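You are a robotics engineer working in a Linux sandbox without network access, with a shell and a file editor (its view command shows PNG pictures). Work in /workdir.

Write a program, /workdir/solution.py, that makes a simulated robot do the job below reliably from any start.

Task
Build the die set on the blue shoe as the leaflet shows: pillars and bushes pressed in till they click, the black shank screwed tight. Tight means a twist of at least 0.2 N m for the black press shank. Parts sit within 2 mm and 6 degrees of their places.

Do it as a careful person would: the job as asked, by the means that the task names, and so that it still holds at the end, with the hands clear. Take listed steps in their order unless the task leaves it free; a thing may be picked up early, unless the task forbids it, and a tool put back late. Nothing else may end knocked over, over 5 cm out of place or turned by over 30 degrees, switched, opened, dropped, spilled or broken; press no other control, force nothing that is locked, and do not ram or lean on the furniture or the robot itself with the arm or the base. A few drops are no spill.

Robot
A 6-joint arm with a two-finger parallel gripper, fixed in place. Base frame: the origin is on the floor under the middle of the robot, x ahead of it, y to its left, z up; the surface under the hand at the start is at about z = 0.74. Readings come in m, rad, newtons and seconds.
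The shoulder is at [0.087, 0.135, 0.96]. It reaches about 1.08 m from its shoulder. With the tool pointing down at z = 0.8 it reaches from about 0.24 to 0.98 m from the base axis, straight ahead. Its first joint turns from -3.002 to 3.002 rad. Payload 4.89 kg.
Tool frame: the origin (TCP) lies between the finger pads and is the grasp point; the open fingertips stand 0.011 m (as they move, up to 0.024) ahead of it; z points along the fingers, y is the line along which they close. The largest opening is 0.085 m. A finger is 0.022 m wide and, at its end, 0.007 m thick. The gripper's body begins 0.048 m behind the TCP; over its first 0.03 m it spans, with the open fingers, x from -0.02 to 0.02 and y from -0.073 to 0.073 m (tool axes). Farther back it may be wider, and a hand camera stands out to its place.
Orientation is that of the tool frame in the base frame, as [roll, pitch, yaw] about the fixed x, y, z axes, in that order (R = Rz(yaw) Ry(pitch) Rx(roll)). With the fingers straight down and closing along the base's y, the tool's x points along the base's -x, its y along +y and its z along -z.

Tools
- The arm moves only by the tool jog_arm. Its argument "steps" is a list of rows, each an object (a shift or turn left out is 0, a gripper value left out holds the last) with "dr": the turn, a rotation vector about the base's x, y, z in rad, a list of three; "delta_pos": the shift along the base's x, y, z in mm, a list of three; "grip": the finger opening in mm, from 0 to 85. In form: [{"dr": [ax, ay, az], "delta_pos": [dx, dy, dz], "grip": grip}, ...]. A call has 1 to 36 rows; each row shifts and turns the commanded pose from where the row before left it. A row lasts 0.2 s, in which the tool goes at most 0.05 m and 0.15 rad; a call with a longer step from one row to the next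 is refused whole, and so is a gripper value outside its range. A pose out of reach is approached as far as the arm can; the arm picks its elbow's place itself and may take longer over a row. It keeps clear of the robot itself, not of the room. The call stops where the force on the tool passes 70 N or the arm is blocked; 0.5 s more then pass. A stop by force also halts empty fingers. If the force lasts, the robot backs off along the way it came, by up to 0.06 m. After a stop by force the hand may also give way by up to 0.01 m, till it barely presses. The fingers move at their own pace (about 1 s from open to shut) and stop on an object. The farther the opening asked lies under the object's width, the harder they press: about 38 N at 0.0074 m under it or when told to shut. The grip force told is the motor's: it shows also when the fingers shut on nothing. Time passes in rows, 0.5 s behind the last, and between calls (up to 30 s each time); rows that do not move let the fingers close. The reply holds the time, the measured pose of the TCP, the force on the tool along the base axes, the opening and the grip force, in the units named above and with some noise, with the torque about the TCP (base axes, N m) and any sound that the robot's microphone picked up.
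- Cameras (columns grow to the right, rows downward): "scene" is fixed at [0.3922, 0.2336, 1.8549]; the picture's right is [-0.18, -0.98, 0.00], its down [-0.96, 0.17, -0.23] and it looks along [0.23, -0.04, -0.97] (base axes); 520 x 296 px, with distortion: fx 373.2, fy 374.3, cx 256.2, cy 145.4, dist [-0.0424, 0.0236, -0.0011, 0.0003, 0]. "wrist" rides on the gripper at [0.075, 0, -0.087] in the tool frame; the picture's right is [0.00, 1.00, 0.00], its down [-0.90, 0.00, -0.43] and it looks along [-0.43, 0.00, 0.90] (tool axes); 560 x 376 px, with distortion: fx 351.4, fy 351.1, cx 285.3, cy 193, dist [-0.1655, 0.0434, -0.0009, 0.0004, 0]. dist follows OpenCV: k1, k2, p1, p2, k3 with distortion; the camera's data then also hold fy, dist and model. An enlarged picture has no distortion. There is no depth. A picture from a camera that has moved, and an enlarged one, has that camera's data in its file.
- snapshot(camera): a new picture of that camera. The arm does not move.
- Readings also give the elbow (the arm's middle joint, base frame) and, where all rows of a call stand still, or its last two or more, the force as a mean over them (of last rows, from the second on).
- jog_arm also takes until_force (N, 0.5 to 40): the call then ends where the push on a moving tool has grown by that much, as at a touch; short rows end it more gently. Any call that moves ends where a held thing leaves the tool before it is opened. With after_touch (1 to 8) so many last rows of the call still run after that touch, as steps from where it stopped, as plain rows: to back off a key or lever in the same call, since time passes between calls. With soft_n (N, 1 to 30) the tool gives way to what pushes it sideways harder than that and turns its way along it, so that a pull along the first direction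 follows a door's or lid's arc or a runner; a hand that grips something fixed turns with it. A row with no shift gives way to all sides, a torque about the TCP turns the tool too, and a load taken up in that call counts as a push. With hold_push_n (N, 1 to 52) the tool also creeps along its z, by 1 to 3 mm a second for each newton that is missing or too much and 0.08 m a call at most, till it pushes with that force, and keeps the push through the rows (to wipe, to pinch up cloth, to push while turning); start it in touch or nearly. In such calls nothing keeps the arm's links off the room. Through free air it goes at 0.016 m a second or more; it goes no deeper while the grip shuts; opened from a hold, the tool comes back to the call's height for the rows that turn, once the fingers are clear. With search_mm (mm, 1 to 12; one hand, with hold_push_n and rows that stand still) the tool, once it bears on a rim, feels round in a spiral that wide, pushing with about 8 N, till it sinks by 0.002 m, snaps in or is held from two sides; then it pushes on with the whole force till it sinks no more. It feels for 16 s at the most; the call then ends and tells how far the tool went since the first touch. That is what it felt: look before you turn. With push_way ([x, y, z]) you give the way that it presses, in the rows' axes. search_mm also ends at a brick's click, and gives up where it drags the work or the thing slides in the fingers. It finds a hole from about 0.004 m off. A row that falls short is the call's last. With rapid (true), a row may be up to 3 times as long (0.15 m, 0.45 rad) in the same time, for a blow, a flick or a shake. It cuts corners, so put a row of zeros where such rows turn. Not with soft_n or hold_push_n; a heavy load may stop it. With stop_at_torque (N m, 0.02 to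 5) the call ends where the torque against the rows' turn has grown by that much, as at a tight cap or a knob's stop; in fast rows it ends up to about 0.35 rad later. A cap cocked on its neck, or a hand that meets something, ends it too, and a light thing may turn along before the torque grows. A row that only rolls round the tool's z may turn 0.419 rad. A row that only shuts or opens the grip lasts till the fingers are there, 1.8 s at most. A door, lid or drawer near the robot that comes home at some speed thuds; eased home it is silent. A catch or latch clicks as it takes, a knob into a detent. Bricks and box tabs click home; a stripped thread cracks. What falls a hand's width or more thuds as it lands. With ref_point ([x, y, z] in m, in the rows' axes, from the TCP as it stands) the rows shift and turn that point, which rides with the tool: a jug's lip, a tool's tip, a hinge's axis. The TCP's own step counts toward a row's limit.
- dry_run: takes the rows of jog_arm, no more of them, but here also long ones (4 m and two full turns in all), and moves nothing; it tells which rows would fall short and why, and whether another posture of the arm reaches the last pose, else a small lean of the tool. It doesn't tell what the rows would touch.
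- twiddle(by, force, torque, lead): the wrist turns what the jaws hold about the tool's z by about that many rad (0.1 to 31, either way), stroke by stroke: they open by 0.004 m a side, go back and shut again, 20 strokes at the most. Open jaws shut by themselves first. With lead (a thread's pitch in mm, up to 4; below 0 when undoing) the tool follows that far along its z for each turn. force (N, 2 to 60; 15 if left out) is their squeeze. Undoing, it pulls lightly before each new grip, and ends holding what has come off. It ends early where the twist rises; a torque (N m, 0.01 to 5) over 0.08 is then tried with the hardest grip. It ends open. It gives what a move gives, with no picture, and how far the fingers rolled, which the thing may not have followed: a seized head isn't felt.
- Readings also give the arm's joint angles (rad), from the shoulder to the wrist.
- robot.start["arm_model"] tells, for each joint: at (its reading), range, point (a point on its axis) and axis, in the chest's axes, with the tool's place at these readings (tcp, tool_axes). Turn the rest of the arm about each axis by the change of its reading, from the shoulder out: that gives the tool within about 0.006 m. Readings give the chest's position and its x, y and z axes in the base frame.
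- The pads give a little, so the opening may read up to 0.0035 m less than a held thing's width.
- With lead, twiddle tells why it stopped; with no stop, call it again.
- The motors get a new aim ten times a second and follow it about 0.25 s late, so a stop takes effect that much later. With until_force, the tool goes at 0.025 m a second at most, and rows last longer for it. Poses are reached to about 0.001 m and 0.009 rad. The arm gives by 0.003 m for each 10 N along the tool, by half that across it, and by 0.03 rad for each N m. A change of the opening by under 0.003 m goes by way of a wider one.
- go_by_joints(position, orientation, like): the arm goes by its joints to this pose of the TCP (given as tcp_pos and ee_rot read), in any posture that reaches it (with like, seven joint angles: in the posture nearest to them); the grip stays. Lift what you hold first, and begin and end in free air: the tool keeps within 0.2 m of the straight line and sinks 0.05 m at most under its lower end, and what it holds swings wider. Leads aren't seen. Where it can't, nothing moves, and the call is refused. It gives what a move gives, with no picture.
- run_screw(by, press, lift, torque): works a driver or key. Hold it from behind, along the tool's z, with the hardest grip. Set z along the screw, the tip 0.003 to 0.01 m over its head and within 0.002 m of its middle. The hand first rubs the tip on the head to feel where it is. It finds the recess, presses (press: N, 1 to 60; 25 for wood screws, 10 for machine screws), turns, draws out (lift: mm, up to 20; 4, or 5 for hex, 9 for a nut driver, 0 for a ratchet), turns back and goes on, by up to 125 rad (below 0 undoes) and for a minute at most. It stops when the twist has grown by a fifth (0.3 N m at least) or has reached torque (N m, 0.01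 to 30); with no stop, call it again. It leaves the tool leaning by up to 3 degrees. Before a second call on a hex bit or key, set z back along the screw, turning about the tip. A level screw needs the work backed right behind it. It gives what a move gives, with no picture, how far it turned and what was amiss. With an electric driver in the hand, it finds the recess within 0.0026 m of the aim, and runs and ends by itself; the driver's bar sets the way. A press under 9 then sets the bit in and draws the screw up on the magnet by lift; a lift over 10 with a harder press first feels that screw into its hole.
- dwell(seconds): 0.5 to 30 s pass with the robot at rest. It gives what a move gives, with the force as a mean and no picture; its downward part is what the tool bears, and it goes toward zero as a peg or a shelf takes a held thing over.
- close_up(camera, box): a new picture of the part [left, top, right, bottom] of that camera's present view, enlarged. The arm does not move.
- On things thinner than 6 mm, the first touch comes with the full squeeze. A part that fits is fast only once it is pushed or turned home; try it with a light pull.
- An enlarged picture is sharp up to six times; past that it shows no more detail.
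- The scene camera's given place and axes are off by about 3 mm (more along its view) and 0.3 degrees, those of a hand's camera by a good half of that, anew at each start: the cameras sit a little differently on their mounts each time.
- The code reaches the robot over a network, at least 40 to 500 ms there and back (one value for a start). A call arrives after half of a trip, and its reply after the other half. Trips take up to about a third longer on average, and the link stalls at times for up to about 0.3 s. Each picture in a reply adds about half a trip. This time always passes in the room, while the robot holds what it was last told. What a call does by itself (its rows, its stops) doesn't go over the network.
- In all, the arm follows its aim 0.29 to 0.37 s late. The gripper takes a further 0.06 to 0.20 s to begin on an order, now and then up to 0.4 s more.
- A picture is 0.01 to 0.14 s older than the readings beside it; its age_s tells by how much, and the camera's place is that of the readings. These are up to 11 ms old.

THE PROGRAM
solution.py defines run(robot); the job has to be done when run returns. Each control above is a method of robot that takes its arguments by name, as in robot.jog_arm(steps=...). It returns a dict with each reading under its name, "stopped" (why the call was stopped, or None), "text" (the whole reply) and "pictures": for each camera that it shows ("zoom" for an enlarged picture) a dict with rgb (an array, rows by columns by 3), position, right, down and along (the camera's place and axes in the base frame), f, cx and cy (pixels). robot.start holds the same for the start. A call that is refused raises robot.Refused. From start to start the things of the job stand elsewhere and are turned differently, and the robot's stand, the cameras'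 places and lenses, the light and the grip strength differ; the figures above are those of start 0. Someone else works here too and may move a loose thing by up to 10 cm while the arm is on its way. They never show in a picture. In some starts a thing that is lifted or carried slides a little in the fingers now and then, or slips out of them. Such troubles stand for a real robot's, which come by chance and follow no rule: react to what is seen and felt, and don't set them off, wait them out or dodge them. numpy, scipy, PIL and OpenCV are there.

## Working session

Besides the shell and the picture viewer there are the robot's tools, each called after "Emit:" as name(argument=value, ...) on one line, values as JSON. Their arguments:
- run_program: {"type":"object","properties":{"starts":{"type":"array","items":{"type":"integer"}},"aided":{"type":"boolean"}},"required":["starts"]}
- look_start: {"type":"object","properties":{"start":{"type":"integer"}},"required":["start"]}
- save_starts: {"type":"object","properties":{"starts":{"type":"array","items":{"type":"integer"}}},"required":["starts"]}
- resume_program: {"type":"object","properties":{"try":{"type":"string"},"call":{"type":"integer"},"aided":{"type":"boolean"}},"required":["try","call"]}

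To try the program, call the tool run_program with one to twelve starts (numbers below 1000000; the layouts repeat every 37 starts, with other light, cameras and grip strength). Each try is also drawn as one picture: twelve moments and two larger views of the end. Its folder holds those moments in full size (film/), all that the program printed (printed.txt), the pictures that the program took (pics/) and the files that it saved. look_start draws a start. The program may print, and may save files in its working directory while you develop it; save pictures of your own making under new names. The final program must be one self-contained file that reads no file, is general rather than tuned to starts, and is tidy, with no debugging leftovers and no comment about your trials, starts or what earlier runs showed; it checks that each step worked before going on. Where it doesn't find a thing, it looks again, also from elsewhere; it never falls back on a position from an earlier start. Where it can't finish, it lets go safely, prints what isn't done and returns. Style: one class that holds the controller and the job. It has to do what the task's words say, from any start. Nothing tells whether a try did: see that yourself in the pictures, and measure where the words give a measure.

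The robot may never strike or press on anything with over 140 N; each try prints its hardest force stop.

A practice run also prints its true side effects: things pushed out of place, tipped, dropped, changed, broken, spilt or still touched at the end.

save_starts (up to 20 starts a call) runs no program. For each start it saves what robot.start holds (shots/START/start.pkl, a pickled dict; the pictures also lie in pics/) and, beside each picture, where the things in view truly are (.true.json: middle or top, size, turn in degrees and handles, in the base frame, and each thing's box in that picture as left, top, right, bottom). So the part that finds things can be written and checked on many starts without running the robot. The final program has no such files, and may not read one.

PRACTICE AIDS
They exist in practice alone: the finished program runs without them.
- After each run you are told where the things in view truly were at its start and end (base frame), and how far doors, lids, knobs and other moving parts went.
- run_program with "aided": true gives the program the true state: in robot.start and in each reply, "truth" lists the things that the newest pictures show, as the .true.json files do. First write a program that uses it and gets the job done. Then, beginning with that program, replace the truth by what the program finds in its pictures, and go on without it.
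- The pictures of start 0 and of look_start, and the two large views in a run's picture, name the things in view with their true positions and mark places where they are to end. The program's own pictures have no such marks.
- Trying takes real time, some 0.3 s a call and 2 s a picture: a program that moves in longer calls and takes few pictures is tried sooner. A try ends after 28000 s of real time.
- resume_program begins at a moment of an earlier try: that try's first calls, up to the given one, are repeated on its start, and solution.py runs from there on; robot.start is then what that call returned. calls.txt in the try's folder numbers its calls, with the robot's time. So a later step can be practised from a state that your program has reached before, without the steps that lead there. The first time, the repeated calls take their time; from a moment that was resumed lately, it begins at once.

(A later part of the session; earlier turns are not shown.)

```bash
cd /workdir; wc -l src/*; cat src/a_head.py src/d_class.py
```

```text
    24 src/a_head.py
    54 src/b_models.py
   374 src/c_geom.py
   464 src/d_class.py
   328 src/e_survey.py
   615 src/f_job.py
    27 src/x_collect.py
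   125 src/x_exp.py
    38 src/y_debug.py
     4 src/z_tail.py
  2053 total
"""Builds the die set on the blue shoe, in the order of its leaflet.

Parts are found by matching edge models to the hand camera's pictures, measured again before each
grasp and in the fingers, seated by feel and checked by eye. Lengths are in metres unless marked mm.
"""
import re
from collections import Counter
from contextlib import suppress
from functools import cache
from itertools import islice, product
from types import SimpleNamespace as Record

import cv2
import numpy as np
from scipy.ndimage import minimum_filter1d
from scipy.spatial.transform import Rotation

MM = 0.001
UP = np.array([0.0, 0.0, 1.0])
OVER = np.diag([-1.0, 1.0, -1.0])
TABLE = 0.74
STILL = {'delta_pos': [0, 0, 0]}
BLOCKED = 100.0



class Setback(Exception):
    """A step did not work out; the message says what was seen or felt."""


class Impasse(Exception):
    """The job can't go on."""


class DieSetBuilder:
    """Holds the arm's controller, what is known of the bench, and the job.

    A part's frame is given in that of what carries it: the tool, another part or (carrier None) the
    room. It is None while the part's place isn't known; last is then where it went missing.
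    """

    def __init__(self, robot):
        self.robot = robot
        self.clicks = self.loosened = 0
        self.read(robot.start)
        self.aim = self.tool
        self.home = self.tool
        model = robot.start['arm_model']
        joints, axes = np.array(model['point']), np.array(model['axis'])
        links = np.linalg.norm(np.cross(np.diff(joints, axis=0), axes[1]), axis=1)
        self.arm = Record(base=joints[0] + robot.start['chest position'], offset=(joints[6] - joints[0]) @ axes[1],
                          upper=links[2], fore=links[3], hand=(model['tcp'] - joints[5]) @ axes[6],
                          wrist=np.linalg.norm(np.cross(joints[6] - joints[5], axes[6])))
        kinds = ['shoe', *STANDS] + [kind for kind, step in STEPS.items() for _ in step.spots]
        self.parts = [Record(kind=kind, frame=None, carrier=None, last=None) for kind in kinds]
        self.held = None
        self.mountings = []
        self.mount_error = np.zeros(6)
        self.calibrated = False
        self.lens = self.view_of(robot.start['pictures']['wrist'])
        self.clutter = np.zeros(CELLS)
        self.fixtures = None
        self.front = 0.6
        self.doubted = []
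        self.fumbled = []
        self.surveys = 0

    # ---------------------------------------------------------------- what is where

    def root_of(self, part):
        return part if part.carrier is None else self.root_of(part.carrier)

    def family(self, part):
        """A part and all that has been seated on it."""
        return [part] + [member for other in self.parts if other.carrier is part for member in self.family(other)]

    def offset_of(self, member, part):
        return np.eye(4) if member is part else self.offset_of(member.carrier, part) @ member.frame

    def frame_of(self, part):
        root = self.root_of(part)
        return (self.tool if root is self.held else np.eye(4)) @ root.frame @ self.offset_of(part, root)

    def resting(self):
        """The parts that are known to stand somewhere on the bench."""
        return [part for part in self.parts
                if self.root_of(part).frame is not None and self.root_of(part) is not self.held]

    def missing(self):
        return [part for part in self.parts if part.frame is None and part.kind not in STANDS]

    def lose(self, part):
        part.last = middle_of(part.kind, self.frame_of(part))
        part.frame, part.carrier = None, None
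        self.held = None if part is self.held else self.held

    def count_loose(self, part, rise):
        """Notes that a part is not seated after all, but stands this much higher."""
        part.frame, part.carrier = raised(self.frame_of(part), rise), None

    def points_of(self, part):
        return apply(self.frame_of(part), skin_of(part.kind))

    def laid(self, part, rotation, spot=(0, 0), floor=0.0, yaw=0.0):
        """The frame of a part in this rotation whose middle is over a spot and whose lowest point is on a floor."""
        frame = pose(rotation=turn(UP * yaw) @ rotation) @ pose(-UP * height_of(part.kind) / 2)
        lowest = min(apply(frame @ self.offset_of(member, part), skin_of(member.kind))[:, 2].min()
                     for member in self.family(part))
        return pose((*spot[:2], floor - lowest)) @ frame

    def bodies(self, parts):
        return [(self.frame_of(part), solids(part.kind)) for part in parts]

    def overhang(self, plate, spot):
        """How far a spot lies outside a plate, seen from above."""
        return distance_to(self.bodies([plate]), np.array([[*spot[:2], self.frame_of(plate)[2, 3] + MM]]))[0]

    def load(self, tool):
        """The kinds and frames of what the hand holds, were it at this pose."""
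        return [(member.kind, tool @ self.held.frame @ self.offset_of(member, self.held))
                for member in (self.family(self.held) if self.held else ())]

    # ---------------------------------------------------------------- moving

    def read(self, reply):
        self.reply = reply  #D
        self.tool = pose(reply['tcp_pos'], Rotation.from_euler('xyz', reply['ee_rot']).as_matrix())
        self.force = np.array(reply.get('mean force', reply['force']))
        self.opening = reply['opening']
        self.moment, self.grip_force = np.array(reply['moment']), reply['grip_force']
        heard = ' '.join(re.findall('heard:.*', reply['text']))
        self.note('HEARD', heard, quiet=not heard)  #D
        self.clicks += 'snap' in heard or 'click' in heard
        self.loosened += 'pop' in heard
        return reply

    def posture(self, tool):
        """The arm's heading for a pose of the tool, whether it gets there, and points along its last links."""
        arm = self.arm
        wrist = tool[:3, 3] - arm.hand * tool[:3, 2] - arm.base
        heading = np.arctan2(wrist[1], wrist[0]) - np.arcsin(min(1.0, arm.offset / np.hypot(*wrist[:2])))
        across = np.array([-np.sin(heading), np.cos(heading), 0])
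        link = unit(np.cross(tool[:3, 2], across))
        joint = wrist - arm.wrist * link
        end = joint - arm.offset * across
        stretch = np.linalg.norm(end)
        along = (arm.upper ** 2 - arm.fore ** 2 + stretch ** 2) / (2 * stretch)
        elbow = (end * along + np.cross(end, across) * np.sqrt(max(arm.upper ** 2 - along ** 2, 0))) / stretch
        spine = [np.linspace(*ends) for ends in ((wrist, joint, 4), (joint + 0.02 * across, end, 6), (end, elbow, 12))]
        roll = np.arctan2(tool[:3, 1] @ link, -tool[:3, 0] @ link)
        return Record(heading=heading, spine=np.vstack(spine) + arm.base,
                      reached=0.25 < stretch < arm.upper + arm.fore - 0.008 and abs(roll) < 2.88)

    def path(self, start, end, step):
        """Poses along the straight way from start to end, rolling the way that the last joint can."""
        yaws = []
        for tool in (start, end):
            heading = self.posture(tool).heading
            yaws.append(heading + wrap(np.arctan2(-tool[0, 1], tool[1, 1]) - heading))
        first, last = (turn(-UP * yaw) @ tool[:3, :3] for yaw, tool in zip(yaws, (start, end)))
        tilt, shift, roll = turn_of(last @ first.T), end[:3, 3] - start[:3, 3], yaws[1] - yaws[0]
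        count = int(np.ceil(max(np.linalg.norm(shift) / step, (abs(roll) + np.linalg.norm(tilt)) / 0.145, 1)))
        return [pose(start[:3, 3] + share * shift, turn(UP * (yaws[0] + share * roll)) @ turn(share * tilt) @ first)
                for share in np.arange(1, count + 1) / count]

    def jog(self, rows, **options):
        """Runs rows as they are. Where the call may have moved the aim, it is taken from the readings."""
        reply = self.read(self.robot.jog_arm(steps=rows, **options))
        if reply['stopped'] or 'hold_push_n' in options:
            self.aim = raised(self.tool, -self.force[2] * 0.3 * MM)
        return reply

    def glide(self, *goals, step=0.045, grip=None, rest=0, **options):
        """Moves through the goals in straight lines and tells whether it got there unhindered."""
        rows = []
        for goal in goals:
            for following in self.path(self.aim, goal, step):
                rows.append({'delta_pos': ((following[:3, 3] - self.aim[:3, 3]) / MM).tolist(),
                             'dr': turn_of(following[:3, :3] @ self.aim[:3, :3].T).tolist()})
                self.aim = following
        rows += [STILL] * rest
        if grip is not None:
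            rows[0] = dict(rows[0], grip=grip / MM)
        return not any(self.jog(rows[k:k + 36], **options)['stopped'] for k in range(0, len(rows), 36))

    def set_grip(self, opening):
        self.jog([{'grip': min(opening / MM, 85)}])

    def push_down(self, force, shifts=np.zeros((8, 3)), **options):
        """Bears down with a force, while making the shifts."""
        rows = [{'delta_pos': (shift / MM).tolist()} for shift in shifts]
        self.jog(rows, hold_push_n=force, push_way=[0, 0, -1], **options)

    def settle(self, goal, point=(0, 0, 0), within=0.35 * MM):
        """Corrects the aim till a point that rides with the tool is where it would be at the goal.
        The joints stick and slip, so it asks for less with each attempt."""
        for leeway in np.linspace(1, 2, 10):
            miss = apply(goal, point) - apply(self.tool, point)
            twist = turn_of(goal[:3, :3] @ self.tool[:3, :3].T)
            if max(np.hypot(*miss[:2]) / within, abs(miss[2]) / (0.8 * MM), np.linalg.norm(twist) / 0.006) < leeway:
                break
            twist *= np.linalg.norm(twist) > 0.004
            shift = np.clip(miss - np.cross(twist, self.tool[:3, :3] @ point), -3 * MM, 3 * MM)
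            gain = 0.8 if np.linalg.norm(miss) > 1.5 * MM else 0.6
            self.glide(pose(self.aim[:3, 3] + gain * shift, turn(gain * twist) @ self.aim[:3, :3]))

    def crowding(self, points, margins, scale, parts, target=None):
        """A cost for how near points come to the parts and to the clutter. It is BLOCKED where they touch
        the bench or a part; the target may be approached freely."""
        bottoms = points[:, 2] - margins - TABLE
        cost = BLOCKED * (bottoms.min() < 0.7 * MM)
        for part in parts:
            frame = self.frame_of(part)
            extent = np.hypot(radius_of(part.kind), height_of(part.kind)) + 4 * scale
            near = ((points - frame[:3, 3]) ** 2).sum(1) < (extent + margins) ** 2
            if near.any():
                gap = (distance_to([(frame, solids(part.kind))], points[near]) - margins[near]).min()
                cost += BLOCKED * (gap < 0.7 * MM) + np.exp(-max(gap, 0) / scale) * (self.root_of(part) is not target)
        return cost + 10 * np.sqrt(np.mean(bottoms < self.clutter[cells_of(points)]))

    def hazard(self, tool, opening, scale=6 * MM, target=None, loaded=False):
        """The cost of having the arm at a pose, with what it holds if loaded."""
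        posture = self.posture(tool)
        if not posture.reached:
            return BLOCKED
        points, margins = hand_points(round(opening / MM))
        cargo = [apply(frame, skin_of(kind)) for kind, frame in self.load(tool) if loaded]
        points = np.vstack([posture.spine, apply(tool, points), *cargo])
        margins = np.r_[np.full(len(posture.spine), 0.05), margins]
        return self.crowding(points, np.pad(margins, (0, len(points) - len(margins))), scale, self.resting(), target)

    def lifted(self, tool, level, straight):
        """A pose taken straight up, or back along the fingers, till hand and load are this high over the bench."""
        points = [apply(tool, hand_points(0)[0])] + [apply(frame, skin_of(kind)) for kind, frame in self.load(tool)]
        rise = max(0.0, TABLE + level - np.vstack(points)[:, 2].min())
        return raised(tool, rise) if straight else backed(tool, -rise / tool[2, 2])

    def travel(self, goal, grip=None):
        """Goes to a pose by the lowest of several routes that keeps clear of things."""
        routes = [(0.0, [goal])] if np.linalg.norm(goal[:3, 3] - self.aim[:3, 3]) < 0.09 else []
        levels = (0.15, 0.2) if self.missing() else (0.04, 0.07, 0.1, 0.15, 0.2)
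        for level, straight, inward in product(levels, (True, False), (False, True)):
            ends = [self.lifted(tool, level, straight) for tool in (self.aim, goal)]
            inner = [pose((min(0.0, 0.78 - tool[0, 3]), 0, 0)) @ tool for tool in ends if inward]
            if (straight or max(map(tilt_of, ends)) > 0.1) and (not inward or max(tool[0, 3] for tool in ends) > 0.8):
                routes.append((8 * level + 0.2 * inward + 0.1 * straight, [ends[0], *inner, ends[1], goal]))

        def risk(route):
            poses = [tool for ends in zip([self.aim] + route, route) for tool in self.path(*ends, 0.025)]
            costs = [self.hazard(tool, max(self.opening, grip or 0), 10 * MM, loaded=True) for tool in poses[:-1]]
            return min(sum(min(cost, 30) for cost in costs), 80 + sum(costs) / 1000)
        route, cost = cheapest(routes, risk)
        self.note('travel', len(route), cost, quiet=cost < 4)  #D
        if not self.glide(*[tool for tool, before in zip(route, [None] + route)
                            if before is None or not np.allclose(tool, before)], grip=grip, rest=1):
            self.say('hindered')  #D
            self.check_grip()
            raise Setback('the arm was stopped on its way')

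    # ---------------------------------------------------------------- seeing

    def view_of(self, picture):
        """A picture with its camera. The camera's place is steadier than one reading, so it sets the tool's."""
        axes = Rotation.from_matrix(np.c_[picture['right'], picture['down'], picture['along']]).as_matrix()
        frame = pose(picture['position'], axes)
        self.mountings.append(inverse(self.tool) @ frame)
        mean = np.mean(self.mountings, axis=0)
        self.mounting = pose(mean[:3, 3], Rotation.from_matrix(mean[:3, :3]).as_matrix())
        self.tool = frame @ inverse(self.mounting)
        return Record(frame=frame, centre=np.array([picture['cx'], picture['cy']]), dist=picture.get('dist'),
                      focal=np.array([picture['f'], picture.get('fy', picture['f'])]),
                      rgb=picture['rgb'],  #D
                      image=np.log(picture['rgb'].astype(np.float32) + 25), size=np.array(picture['rgb'].shape[1::-1]),
                      fingers=hand_bodies(self.tool, self.opening)[:10], cache={},
                      known=np.zeros(picture['rgb'].shape[:2], np.uint8),
                      load=[(at, solids(kind)) for kind, at in self.load(self.tool)])

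    def camera(self, view):
        return view.frame @ pose(self.mount_error[:3], turn(self.mount_error[3:]))

    def project(self, view, points):
        camera = self.camera(view)
        local = (points - camera[:3, 3]) @ camera[:3, :3]
        flat = local[..., :2] / np.maximum(local[..., 2:], 1e-3)
        if view.dist is not None:
            k1, k2, p1, p2, k3 = view.dist
            x, y = flat[..., 0], flat[..., 1]
            r2 = np.minimum(x * x + y * y, 2)
            gain = 1 + r2 * (k1 + r2 * (k2 + r2 * k3))
            flat = np.stack([x * gain + 2 * p1 * x * y + p2 * (r2 + 2 * x * x),
                             y * gain + p1 * (r2 + 2 * y * y) + 2 * p2 * x * y], -1)
        return flat * view.focal + view.centre

    def foresee(self, tool, points):
        """Where points would lie in the hand camera's picture."""
        self.lens.frame = tool @ self.mounting
        return self.project(self.lens, points)

    def look(self, points=None, margin=8 * MM):
        """A picture from the hand camera, enlarged round the points if any are given."""
        if points is not None:
            pixels = np.vstack([self.foresee(self.tool, points + margin * axis) for axis in (*np.eye(3), *-np.eye(3))])
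            size = self.lens.size
            pixels = np.clip(pixels, 0, size)
            share = np.clip((np.ptp(pixels, axis=0) / size).max(), 1 / 5, 1)
            corner = np.clip((pixels.min(0) + pixels.max(0) - share * size) / 2, 0, (1 - share) * size)
            if share < 0.9:
                box = [*corner.tolist(), *(corner + share * size).tolist()]
                return self.view_of(self.robot.close_up(camera='wrist', box=box)['pictures']['zoom'])
        return self.view_of(self.robot.snapshot(camera='wrist')['pictures']['wrist'])

    def sights(self, views, part, members=None):
        """Each member of a part's family in each view, with its place on the part and what may hide it."""
        family, found = self.family(part), []
        present = self.resting() + family * (part is self.held)
        for view, member in product(views, members or family):
            others = self.bodies([other for other in present if other is not member])
            found.append(Record(view=view, kind=member.kind, offset=self.offset_of(member, part),
                                others=others + view.load * (part is not self.held)))
        return found

    def outline(self, sight, frame):
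        """The edges that a sight should show: on the shape, in the picture, and their normals there."""
        view = sight.view
        eye = self.camera(view)[:3, 3]
        scale = np.linalg.norm(eye - apply(frame, UP * height_of(sight.kind))) / view.focal[0]
        local, tangents = edges(sight.kind, apply(inverse(frame), eye), max(4 * scale, 0.8 * MM), scale < 0.42 * MM)
        points = apply(frame, local)
        pixels = self.project(view, points)
        shown = (pixels > 3).all(1) & (pixels < view.size - 4).all(1)
        if shown.any():
            shown &= ~hidden(view.fingers, points, eye, 0.6 * MM)
        if shown.any() and sight.others:
            shown[shown] = view.known[tuple(np.rint(pixels[shown]).astype(int).T[::-1])] == 0
            shown &= ~hidden(sight.others, points + 1.5 * MM * unit(eye - points), eye, -0.3 * MM)
        along = unit(self.project(view, apply(frame, local + 1e-4 * tangents)) - pixels)
        return Record(local=local[shown], pixels=pixels[shown], normals=along[shown, ::-1] * (-1, 1), scale=scale)

    def points_shown(self, sights, frame):
        return sum(len(self.outline(sight, frame @ sight.offset).local) for sight in sights)

    def edges_near(self, view, outline, reach):
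        """Offsets and strengths of the picture's edges along the normals of an outline."""
        steps = np.arange(-reach - 1.5, reach + 1.6, 0.5)
        if 'smooth' not in view.cache:
            view.cache['smooth'] = cv2.GaussianBlur(view.image, (0, 0), 0.6)
        profile = 0
        for side in (-1.5, 0, 1.5):
            spots = outline.pixels + side * outline.normals[:, ::-1] * (1, -1)
            spots = (spots[:, None] + steps[:, None] * outline.normals[:, None]).astype(np.float32)
            profile = profile + cv2.remap(view.cache['smooth'], spots, None, cv2.INTER_LINEAR,
                                          borderMode=cv2.BORDER_REPLICATE) / 3
        slope = np.sqrt(((profile[:, 2:] - profile[:, :-2]) ** 2).mean(2))
        before, here, after = slope[:, :-2], slope[:, 1:-1], slope[:, 2:]
        peak = (here >= before) & (here > after)
        offsets = steps[2:-2] + 0.25 * (before - after) / np.minimum(before - 2 * here + after, -1e-9) * peak
        return offsets, edge_strength(here) * peak

    def motions(self, sight, place, values, outline):
        """How the points of an outline move in the picture with each of the values that place a part."""
        return np.stack([self.project(sight.view, apply(place(values + axis * 1e-5) @ sight.offset, outline.local))
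                         - outline.pixels for axis in np.eye(len(values))], -1) / 1e-5

    def search(self, sights, place, values, spans, slack):
        """The values within spans for which place(values) puts the most edges where the pictures have them,
        and a score for them. Where a view marks edges as known, they don't count."""
        grids = [np.arange(-round(span / step), round(span / step) + 1) * step for span, step in spans]
        trials = np.stack(np.meshgrid(*grids, indexing='ij')).reshape(len(grids), -1).astype(np.float32)
        total = -1e-3 * np.linalg.norm(trials, axis=0)
        for sight in sights:
            view, outline = sight.view, self.outline(sight, place(values) @ sight.offset)
            pixels = float(np.clip(round(2 * slack / outline.scale) / 2, 1, 4))
            if pixels not in view.cache:
                strength, angle = thin_edges(view.image, 0.8)
                view.cache[pixels] = edge_channels(strength * (view.known == 0), angle, pixels)
            moves = self.motions(sight, place, values, outline).astype(np.float32)
            starts, channels = (outline.pixels[..., None] + 0.5).astype(np.float32), channel_of(outline.normals)
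            for chunk in np.array_split(np.arange(len(moves)), len(moves) * len(total) // 200000 + 1):
                spots = np.clip((starts[chunk] + moves[chunk] @ trials).astype(np.int32), 0, view.size[:, None] - 1)
                fits = view.cache[pixels][channels[chunk, None], spots[:, 1], spots[:, 0]]
                total += fits.sum(0) / 255 - 0.3 * len(chunk)
        return values + trials[:, total.argmax()], total.max()

    def polish(self, sights, place, values, spread, widths=(2.5, 1.5, 1.0, 0.8), fewest=30):
        """Refines values by least squares on the nearest edges. Gives them, and how well the edges match,
        less half of what chance would give; that is 0 unless the fewest points allowed are in sight."""
        first, prior, quality = values, np.diag(1 / np.square(spread)), 0.0
        for width in widths:
            rows = []
            for sight in sights:
                outline = self.outline(sight, place(values) @ sight.offset)
                if len(outline.local):
                    rows.append((*self.edges_near(sight.view, outline, max(np.ceil(2.5 * width), 8)),
                                 (self.motions(sight, place, values, outline) * outline.normals[..., None]).sum(1)))
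            if sum(len(row[0]) for row in rows) < fewest:
                return values, 0.0
            offsets, strengths, motions = (np.vstack(column) for column in zip(*rows))
            change = np.zeros(len(values))
            for _ in range(6):
                miss = offsets - (motions @ change)[:, None]
                weights = strengths * np.exp(-0.5 * (miss / width) ** 2)
                support = weights.sum(1) + 1e-9
                trust = 0.2 * support / (support + 0.15)
                change = np.linalg.solve(motions.T @ (motions * trust[:, None]) + prior, prior @ (first - values)
                                         + motions.T @ (trust * (weights * offsets).sum(1) / support))
            values = values + change
            before, here, after = ((strengths * np.exp(-0.5 * ((miss - shift) / 1.2) ** 2)).max(1).mean()
                                   for shift in (-5, 0, 5))
            quality = here - (before + after) / 4
        return values, quality

    def slider(self, part, frame):
        """Places a part by up to six values: shifts along x, y and z, and turns of its middle about z, y and x."""
        middle = middle_of(part.kind, frame)

        def place(values):
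            values = np.concatenate([values, np.zeros(6 - len(values))])
            return pose(middle + values[:3], turn(values[:2:-1])) @ pose(-middle) @ frame
        return place

    def measure(self, part, views, play):
        """Measures a part that stands within play of where it is thought to be; gives its frame and quality."""
        frame, sights = self.frame_of(part), self.sights(views, part)
        swing = (part.kind in PLATES or abs(frame[2, 2]) < 0.99) / max(radius_of(part.kind), height_of(part.kind) / 2)
        place, values = self.slider(part, frame), np.zeros(4)
        for span, slack in ((play, max(play / 8, 0.5 * MM)), (1.2 * MM, 0.3 * MM)):
            spans = [(span, slack), (span, slack), (0, 1), (span * swing, slack * (swing or 1))]
            values = self.search(sights, place, values, spans, slack)[0]
        values, quality = self.polish(sights, place, values, (MM, MM, 1e-6, MM * swing + 1e-6))
        self.note('measure', part.kind, values / MM, quality, views=views, sights=sights, frame=place(values))  #D
        return place(values), quality

    def viewpoint(self, target, distance, rotation):
        return pose(target - rotation @ apply(self.mounting, UP * distance), rotation)

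    def top_edges(self, part):
        frame = self.frame_of(part)
        return self.plan_view(part, pose(rotation=frame[:3, :3]))[0] + frame[:3, 3]

    def go_to_see(self, points, handy=None, unlike=None):
        """Goes to a pose from which the points show well: the handy one if that will do, and on another side
        than the pose unlike."""
        points = points[::len(points) // 100 + 1]
        centre, size = points.mean(0), np.linalg.norm(np.ptp(points, axis=0))
        others, heading = self.bodies(self.resting()), np.arctan2(centre[1], centre[0])
        options = [] if handy is None else [(0.0, handy)]
        for yaw, lean, farther, aside in product(np.arange(-3, 4) * np.pi / 4, (0, 0.3, 0.6), (0, 0.06, 0.12),
                                                 (0, -0.4, 0.4) if self.held else (0,)):
            rotation, distance = tool_rotation(heading + yaw, lean), 0.19 + size / 4 + farther
            tool = self.viewpoint(centre + distance * rotation @ (-0.12, aside, 0), distance, rotation)
            detour = angle_between(tool, self.aim if handy is None else handy)
            options.append((0.4 + 0.15 * detour + lean + 5 * farther + abs(aside), tool))

        def drawback(tool):
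            cost = self.hazard(tool, self.opening, 10 * MM, loaded=True)
            if cost < BLOCKED:
                pixels = self.foresee(tool, points)
                screens = hand_bodies(tool, self.opening)[:10] + [(at, solids(kind)) for kind, at in self.load(tool)]
                lost = hidden(others + screens, points, self.lens.frame[:3, 3], -0.5 * MM)
                cost += 8 * max(0, np.mean(lost | (pixels < 10).any(1) | (pixels > self.lens.size - 10).any(1)) - 0.3)
            return cost + 3 * (unlike is not None and angle_between(tool, unlike) < 0.6)
        tool = cheapest(options, drawback)[0]
        if tool is None:
            raise Setback(f'there is no place from which to look at {centre.round(2)}')
        self.travel(tool)

    def calibrate(self, shoe):
        """Finds how the hand camera sits on its mount from pictures of the shoe taken from several sides."""
        centre = apply(shoe.frame, UP * height_of('shoe'))
        heading, views = np.arctan2(centre[1], centre[0]), []
        for yaw, lean, nearest in ((-1.5, 0, 0.22), (0, 0.4, 0.3), (0, -0.25, 0.24), (0, 0, 0.2), (1.5, 0, 0.22),
                                   (2.4, 0, 0.22)):
            rotation = tool_rotation(heading + yaw, lean)
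            tool, cost = cheapest([(10 * farther, self.viewpoint(centre, nearest + farther, rotation))
                                   for farther in (0, 0.03, 0.06, 0.1)], lambda tool: self.hazard(tool, 0, 10 * MM))
            if cost < 2:
                self.travel(tool)
                views.append(self.look(self.points_of(shoe)))
        slide = self.slider(shoe, shoe.frame)

        def place(values):
            self.mount_error = values[4:]
            return slide(values[:4])
        sights, spread = self.sights(views, shoe), [3 * MM, 3 * MM, 1e-6, 0.02] + [3 * MM] * 3 + [0.005] * 3
        values, quality = self.polish(sights, place, np.zeros(10), spread, (12, 10, 8, 6, 4, 3, 2, 1.5, 1, 0.8, 0.8))
        self.calibrated = len(views) >= 3 and quality > 0.4
        shoe.frame = place(values * self.calibrated)
        self.note('calibrated', values / MM, quality, shoe.frame[:3, 3] / MM, np.degrees(yaw_of(shoe.frame)), len(views), views=views, sights=sights, frame=shoe.frame)  #D
```

```bash
cd /workdir; cat src/e_survey.py
```

```text
    # ---------------------------------------------------------------- finding

    def flatten(self, view):
        """A view as it falls on the bench: its colours, its edges as double-angle vectors, and where it shows."""
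        camera = self.camera(view)
        eye, size = camera[:3, 3], 520
        corner = (eye + camera[:3, 2] * (TABLE - eye[2]) / camera[2, 2])[:2] - size / 2 * CELL
        points = np.dstack([*(np.indices((size, size)) * CELL + corner[:, None, None]), np.full((size, size), TABLE)])
        pixels, coarse = self.project(view, points).astype(np.float32), points[2::4, 2::4].reshape(-1, 3)

        def covered(bodies, grow):
            return np.kron(hidden(bodies, coarse, eye, grow).reshape(size // 4, -1), np.ones((4, 4), bool))
        shown = ((pixels > 2) & (pixels < view.size - 3)).all(2) & ~covered(view.fingers + view.load, 2.5 * MM)
        image = cv2.remap(view.image, pixels, None, cv2.INTER_LINEAR, borderMode=cv2.BORDER_REPLICATE)
        strength, angle = thin_edges(image, 0.6)
        field = np.dstack([np.cos(2 * angle), np.sin(2 * angle)]) * strength[..., None]
        field = 2 * cv2.GaussianBlur(field, (0, 0), 0.8)
        field *= shown[..., None] / np.maximum(np.linalg.norm(field, axis=2, keepdims=True), 1)
        return Record(eye=eye, corner=corner, shown=shown, covered=covered, busy=thin_edges(image, 0.9)[0] > 0.7,
                      layers=np.dstack([field, shown]).astype(np.float32))

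    def stack(self, flats, height, corner=CORNER, cells=CELLS):
        """The sum of flattened views over cells of the bench, each brought up to a height."""
        total = 0
        for flat in flats:
            scale = (flat.eye[2] - TABLE) / (flat.eye[2] - TABLE - height)
            x, y = (flat.eye[:2] + scale * (corner - flat.eye[:2]) - flat.corner) / CELL
            total = total + cv2.warpAffine(flat.layers, np.array([[scale, 0, y], [0, scale, x]]), cells[::-1],
                                           flags=cv2.INTER_LINEAR | cv2.WARP_INVERSE_MAP)
        return total

    def map_clutter(self, flats):
        """Heights over the bench up to which something that is not a known part may stand."""
        def disc(diameter):
            return cv2.getStructuringElement(cv2.MORPH_ELLIPSE, (int(diameter / CELL) | 1,) * 2)
        carvers = []
        for flat in flats:
            busy = flat.busy & flat.shown & ~flat.covered(self.bodies(self.resting()), 7 * MM)
            busy = cv2.dilate(cv2.morphologyEx(busy.astype(np.uint8), cv2.MORPH_CLOSE, disc(0.05)), disc(0.005))
            layers = np.dstack([flat.shown & (busy == 0), flat.shown]).astype(np.float32)
            carvers.append(Record(eye=flat.eye, corner=flat.corner, layers=layers))
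        heights, standing = np.zeros(CELLS), self.stack(carvers, 0.0)[..., 1] > 0.5
        for height in np.arange(0.0075, 0.27, 0.015):
            bare, shown = np.moveaxis(self.stack(carvers, height), 2, 0)
            standing &= bare <= 0.3 * shown
            heights += 0.015 * standing
        heights = cv2.morphologyEx(heights, cv2.MORPH_OPEN, disc(0.011))
        # A plain wall shows no edges, so one is assumed a little to the left of everything that was found.
        wall = max([0.42] + [self.frame_of(part)[1, 3] for part in self.resting()]) + 0.06
        heights[:, int((wall - CORNER[1]) / CELL):] = 1.0
        self.clutter = cv2.dilate(heights, disc(0.016))

    def is_fixture(self, point):
        """Whether a point lies in clutter that was there while all parts were accounted for."""
        return self.fixtures is not None and self.fixtures[cells_of(point)]

    def plan_view(self, part, rest):
        """Points and tangents of the edges that a part and all that is seated on it show from straight above."""
        eye, found = UP * 5, []
        members = [(member.kind, rest @ self.offset_of(member, part)) for member in self.family(part)]
        for kind, frame in members:
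            points, tangents = edges(kind, apply(inverse(frame), eye), CELL, False)
            points, tangents = apply(frame, points), tangents @ frame[:3, :3].T
            others = [(other, solids(name)) for name, other in members if other is not frame]
            shown = (np.abs(tangents[:, 2]) < 0.7) & ~hidden(others, points, eye, -0.3 * MM)
            found.append((points[shown], tangents[shown]))
        return tuple(np.vstack(column) for column in zip(*found))

    def candidates(self, flats, part, rest, floor, support, count):
        """The frames in which a part that rests in this way, on the support if any, fits the edges best."""
        rest = self.laid(part, rest)
        points, tangents = self.plan_view(part, rest)
        levels = np.round((points[:, 2] + floor) / (2 * MM)) * 2 * MM
        if abs(rest[2, 2]) < 0.99:
            levels[:] = np.median(levels)
        reach = np.hypot(points[:, 0], points[:, 1]).max()
        half, corner, cells = int(reach / CELL) + 2, CORNER, CELLS
        if support is not None:
            cells = (2 * (int(radius_of(support.kind) / CELL) + half),) * 2
            corner = self.frame_of(support)[:2, 3] - np.multiply(cells, CELL / 2)
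        fields = {level: self.stack(flats, level, corner, cells) for level in np.unique(levels)}
        fields = {level: total[..., :2] / (total[..., 2:] + 0.7) for level, total in fields.items()}
        best, yaws = np.zeros(cells, np.float32), np.zeros(cells)
        for yaw in headings(part.kind, rest, 2.5 * CELL / reach):
            spots = np.rint(apply(upright(0, 0, 0, yaw), points)[:, :2] / CELL).astype(int) + half
            angles = -2 * (yaw + np.arctan2(tangents[:, 1], tangents[:, 0]))
            vectors, score = np.c_[np.cos(angles), np.sin(angles)] / len(points), 0
            for level, field in fields.items():
                kernel = np.zeros((2 * half + 1, 2 * half + 1, 2), np.float32)
                np.add.at(kernel, tuple(spots[levels == level].T), vectors[levels == level])
                score = score + np.pad(cv2.matchTemplate(field, kernel, cv2.TM_CCORR), half)
            yaws[score > best] = yaw
            best = np.maximum(best, score)
        found = []
        while len(found) < count and best.max() > 0.16:
            cell = np.unravel_index(best.argmax(), cells)
            spot = corner + np.multiply(cell, CELL)
            cv2.circle(best, (int(cell[1]), int(cell[0])), int(max(0.008, reach / 3) / CELL), 0, -1)
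            frame = upright(*spot, TABLE + floor, yaws[cell]) @ rest
            if self.vacant(part, frame) and (support is None or self.overhang(support, spot) < 6 * MM):
                found.append(frame)
        return found

    def vacant(self, part, frame):
        """Whether the upper core of a shape in this frame stays out of the parts already found."""
        points = apply(frame, skin_of(part.kind) * (0.7, 0.7, 0.8) + 0.1 * UP * height_of(part.kind))
        points = points[points[:, 2] >= np.percentile(points[:, 2], 70)]
        return distance_to(self.bodies(self.resting()), points).min() > -0.5 * MM

    def confirm(self, views, part, frame):
        """Fits a part near a frame in the views that show it best; gives the quality and the frame."""
        part.frame = frame
        sights = self.sights(views, part, [part])
        counts = np.array([self.points_shown([sight], frame) for sight in sights])
        views = [views[k] for k in np.argsort(-counts)[:4] if counts[k] >= max(12, counts.max() / 2)]
        sights, place, part.frame = self.sights(views, part), self.slider(part, frame), None
        turns = part.kind in PLATES or abs(frame[2, 2]) < 0.99
        spread = (2 * MM, 2 * MM, 1e-6, 0.05 if turns else 1e-6)
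        values, quality = self.polish(sights, place, np.zeros(4), spread, (3, 2, 1.2), fewest=12)
        doubts = sum(kind == part.kind and np.linalg.norm(spot - frame[:3, 3]) < 6 * MM for kind, spot in self.doubted)
        doubts += (len(views) < 2) + 2 * self.is_fixture(frame[:3, 3])
        return quality - 0.08 * doubts - oddness(part.kind, frame), place(values)

    def floors(self, kind, plates):
        """The heights over the bench at which a kind may stand on each of the plates, or in a hole of it."""
        found = []
        for plate in plates:
            top = self.frame_of(plate)[2, 3] + height_of(plate.kind) - TABLE
            found.append((top, plate))
            if kind == 'shank':
                found.append((top - STEPS[kind].entry, plate))
            elif kind in RACKED and plate.kind in STANDS:
                found.append((RACK_FLOOR, plate))
        return found

    def identify(self, views, flats, parts):
        """Looks for the parts whose places aren't known, as they usually stand: upright on the bench or in a stand."""
        options, stands = [], [part for part in self.resting() if part.kind in STANDS]
        for kind, part in {part.kind: part for part in parts if part.frame is None}.items():
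            floors = [(0.0, None)] + [(RACK_FLOOR, stand) for stand in stands if kind in RACKED]
            sides = 2 if kind in PLATES and part.last is not None else 1
            for rest, (floor, stand) in product(rests(kind)[:sides], floors):
                frames = self.candidates(flats, part, rest, floor, stand, 2 if kind in PLATES else 5)
                options += [(*self.confirm(views, part, frame), kind) for frame in frames]
        for quality, frame, kind in best_first(options):
            part = next((part for part in parts if part.kind == kind and part.frame is None), None)
            self.note('  found' if part and quality > 0.5 else '  other', kind, frame[:3, 3] / MM, quality, quiet=quality < 0.42 or not self.vacant(Record(kind=kind), frame) or not part)  #D
            if part is not None and quality > 0.5 and self.vacant(part, frame):
                part.frame = frame

    def leads(self, views, flats, part):
        """Spots at which a missing part may be, the likeliest first: blobs that nothing explains, rough matches
        in any rest on the bench or on a plate, and the surroundings of where it went missing."""
        kind, found = part.kind, []
        fresh = (self.clutter > 0) & (True if self.fixtures is None else ~self.fixtures)
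        _, _, stats, centres = cv2.connectedComponentsWithStats(fresh.astype(np.uint8))
        for (*_, width, length, area), centre in zip(stats[1:], centres[1:]):
            if area > 60:
                misfit = abs(np.log(max(width, length) * CELL / (2 * reach_of(kind) + 0.015)))
                found.append((0.62 - 0.3 * misfit, CORNER + centre[::-1] * CELL))
        plates = [other for other in self.resting() if other.kind in PLATES and kind not in PLATES]
        for rest, (floor, plate) in product(rests(kind), [(0.0, None)] + self.floors(kind, plates)):
            for frame in self.candidates(flats, part, rest, floor, plate, 1 if plate else 4):
                quality, frame = self.confirm(views, part, frame)
                found.append((quality, middle_of(kind, frame)[:2]))
        if part.last is not None:
            found += [(0.3, part.last[:2] + offset) for offset in product(0.035 * np.arange(-2, 3), repeat=2)]
            found = [(rank - np.linalg.norm(spot - part.last[:2]), spot) for rank, spot in found]
        spots = []
        for rank, spot in best_first(found):
            if np.hypot(*spot) < 1.1 and all(np.linalg.norm(spot - other) > 0.015 for other in spots):
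                spots.append(spot)
                self.note('  lead', spot / MM, rank, quiet=len(spots) > 5)  #D
        return spots

    def fits_near(self, part, views, spot, floors, leaning):
        """Qualities and frames of a missing part's best fits near a spot, as it may rest or lean on the floors."""
        kind, reach, sights = part.kind, reach_of(part.kind), self.sights(views, part)
        unhidden = [Record(**{**vars(sight), 'others': []}) for sight in sights]
        slack = 0.8 * MM + reach / 50
        step, give, rough, fits = 2.5 * slack / reach, 2 * MM if leaning else 1e-6, [], []
        for floor, rotation in product(floors, leanings(kind, step) if leaning else rests(kind)):
            for yaw in headings(kind, rotation, step):
                place = self.slider(part, self.laid(part, rotation, spot, TABLE + floor, yaw))
                values, score = self.search(unhidden, place, np.zeros(2), [(0.022, 1.5 * slack)] * 2, slack)
                rough.append((score, place(values)))
        spread = np.array([2 * MM, 2 * MM, give, 2 * MM / reach, give / reach, give / reach])
        for frame in islice((frame for _, frame in best_first(rough) if self.vacant(part, frame)), 8):
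            place = self.slider(part, frame)
            values, quality = self.polish(sights, place, np.zeros(6), spread, (6, 5, 4, 3, 2, 1.5, 1))
            shown, whole = (self.points_shown(group, place(values)) for group in (sights, unhidden))
            quality *= min(1, 2 * shown / max(whole, 1))
            fits.append((quality - 0.04 * leaning - oddness(kind, frame), place(values)))
        best = max(fits, key=lambda fit: fit[0], default=(0, np.eye(4)))  #D
        self.note('examine', kind, spot[:2] / MM, 'lean' if leaning else 'rest', best[0], middle_of(kind, best[1]) / MM, np.degrees(np.arccos(best[1][2, 2].round(6))), views=views * int(best[0] > 0.3), sights=sights, frame=best[1])  #D
        return fits

    def examine(self, part, spot):
        """Looks for a missing part at a spot, from two sides. Tells whether it is there."""
        reach, views = reach_of(part.kind), []
        plates = [other for other in self.resting() if other.kind in PLATES and self.overhang(other, spot) < 0.02]
        floors = {0.0} | {round(floor, 4) for floor, _ in self.floors(part.kind, plates)}
        area = np.vstack([ring(*spot[:2], TABLE + floor + MM, radius, 0.01)[0]
                          for floor, radius in product((0, max(floors)), (reach / 2, reach + 0.015))])
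        for _ in range(2):
            self.go_to_see(area, unlike=self.aim if views else None)
            views.append(self.look(area))
            self.mark_known(views[-1])
        fits = [(0.42, None)] + self.fits_near(part, views, spot, floors, leaning=False)
        if best_first(fits)[0][0] <= 0.5:
            fits += self.fits_near(part, views, spot, floors, leaning=True)
        part.frame = best_first(fits)[0][1]
        return part.frame is not None

    def mark_known(self, view):
        """Marks the edges of the known parts in a view, so that they aren't taken for those of another."""
        outlines = [self.outline(self.sights([view], part, [part])[0], self.frame_of(part)) for part in self.resting()]
        for outline in outlines:
            for pixel, normal in zip(outline.pixels, outline.normals):
                ends = np.rint(pixel + np.outer((-4, 4), normal[::-1] * (1, -1))).astype(int)
                cv2.line(view.known, *ends.tolist(), 1, 5)

    def tour(self):
        """Pictures of the whole bench; each tour takes them from other places than the one before."""
        odd, views = self.surveys % 2, []
        self.surveys += 1
        across = np.linspace(-0.47, 0.27, 5) if odd else np.linspace(-0.55, 0.33, 6)
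        for row, (x, lean) in enumerate(((0.53, -0.05), (0.67, 0.05), (0.8, 0.2)) if odd else
                                        ((0.5, -0.15), (0.65, -0.1), (0.8, 0.0))):
            for y in across[::1 if row % 2 else -1]:
                spot = np.array([x, y]) * min(1, 0.86 / np.hypot(x, y))
                yaw = np.interp(y, (-0.55, -0.3, 0.1, 0.33), (-0.6, 0, 0, 1.0))
                tool = pose((*spot, TABLE + 0.28), tool_rotation(yaw, lean))
                self.travel(tool, grip=None if self.held else 0)
                views.append(self.look())
        return views

    def survey(self, rounds):
        """Looks over the bench: checks the loose things that are known, finds the rest and maps the clutter.
        The more rounds have failed, the more leads it follows."""
        views, shoe = self.tour(), self.parts[0]
        loose = [part for part in self.parts if part.carrier is None and part is not self.held]
        if not self.calibrated:
            flats = [self.flatten(view) for view in views]
            self.identify(views, flats, [shoe])
            self.map_clutter(flats)
            if shoe.frame is not None:
                self.calibrate(shoe)
            if not self.calibrated:
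                shoe.frame = None
                return
        for part in loose:
            known = part.frame
            if known is not None:
                quality, frame = self.confirm(views, part, known)
                moved = np.linalg.norm(frame[:3, 3] - known[:3, 3]) > 1.5 * MM
                part.frame = frame if moved else known
                if quality < 0.35:
                    self.lose(part)
                self.note('  lost', part.kind, quality, quiet=quality >= 0.35)  #D
        flats = [self.flatten(view) for view in views]
        self.identify(views, flats, [part for part in loose if part.kind in PLATES])
        self.identify(views, flats, [part for part in loose if part.kind not in PLATES])
        self.map_clutter(flats)
        self.draw_map()  #D
        if self.fixtures is None and not self.missing():
            self.fixtures = cv2.dilate(self.clutter, np.ones((9, 9))) > 0
        for part in self.missing():
            for spot in self.leads(views, flats, part)[:3 + 3 * rounds]:
                with suppress(Setback):
                    if self.examine(part, spot):
                        self.map_clutter(flats)
                        break

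    def take_stock(self):
        """Looks for all missing parts: first where they went missing, then all over the bench."""
        for part in self.missing():
            if part.last is not None:
                with suppress(Setback):
                    self.examine(part, part.last)
        for rounds in range(3):
            if self.missing():
                self.survey(rounds)
        for part in self.missing():
            part.last = None

    def find(self, kind, loose=True):
        """The nearest part of a kind, after looking for it again if need be."""
        for again in (False, True):
            if again:
                self.take_stock()
            known = [part for part in self.resting() if part.kind == kind and (part.carrier is None or not loose)]
            if known:
                return min(known, key=lambda part: np.linalg.norm(self.frame_of(part)[:2, 3]))
        raise Impasse(f'no {kind} is to be seen')

    def remeasure(self, part, handy=None):
        """Measures a loose part from close by, from another side if need be. Tells whether it was there."""
        unlike = None
        for _ in range(2):
            self.go_to_see(self.top_edges(part), handy, unlike)
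            frame, quality = self.measure(part, [self.look(self.points_of(part))], 7 * MM)
            if quality > 0.38:
                # The shoe's place is known from several sides, so a small difference is the single view's.
                corners = apply(frame, skin_of(part.kind)) - apply(part.frame, skin_of(part.kind))
                if part.kind != 'shoe' or np.abs(corners).max() > 0.8 * MM:
                    part.frame = frame
                return True
            unlike = self.aim
        return False

    def locate(self, part, handy=None):
        """Measures a loose part, and gives it up for missing if it isn't there."""
        if not self.remeasure(part, handy):
            self.doubted.append((part.kind, part.frame[:3, 3]))
            self.lose(part)
            raise Setback(f'the {part.kind} is not where it was seen')

    def expect(self, part):
        """A last look before the hand closes in: a part that shows well enough has to be where it was measured."""
        view, frame = self.look(self.points_of(part)), self.frame_of(part)
        sights = self.sights([view], part)
        place = self.slider(part, frame)
        quality = self.polish(sights, place, np.zeros(4), (MM, MM, MM, 0.01), (6, 4, 3, 2, 1.5, 1))[1]
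        self.note('expect', part.kind, quality, self.points_shown(sights, frame), views=[view], sights=sights, frame=frame, quiet=quality > 0.45)  #D
        if quality < 0.22 and self.points_shown(sights, frame) > 60:
            raise Setback(f'the {part.kind} has been moved')
```

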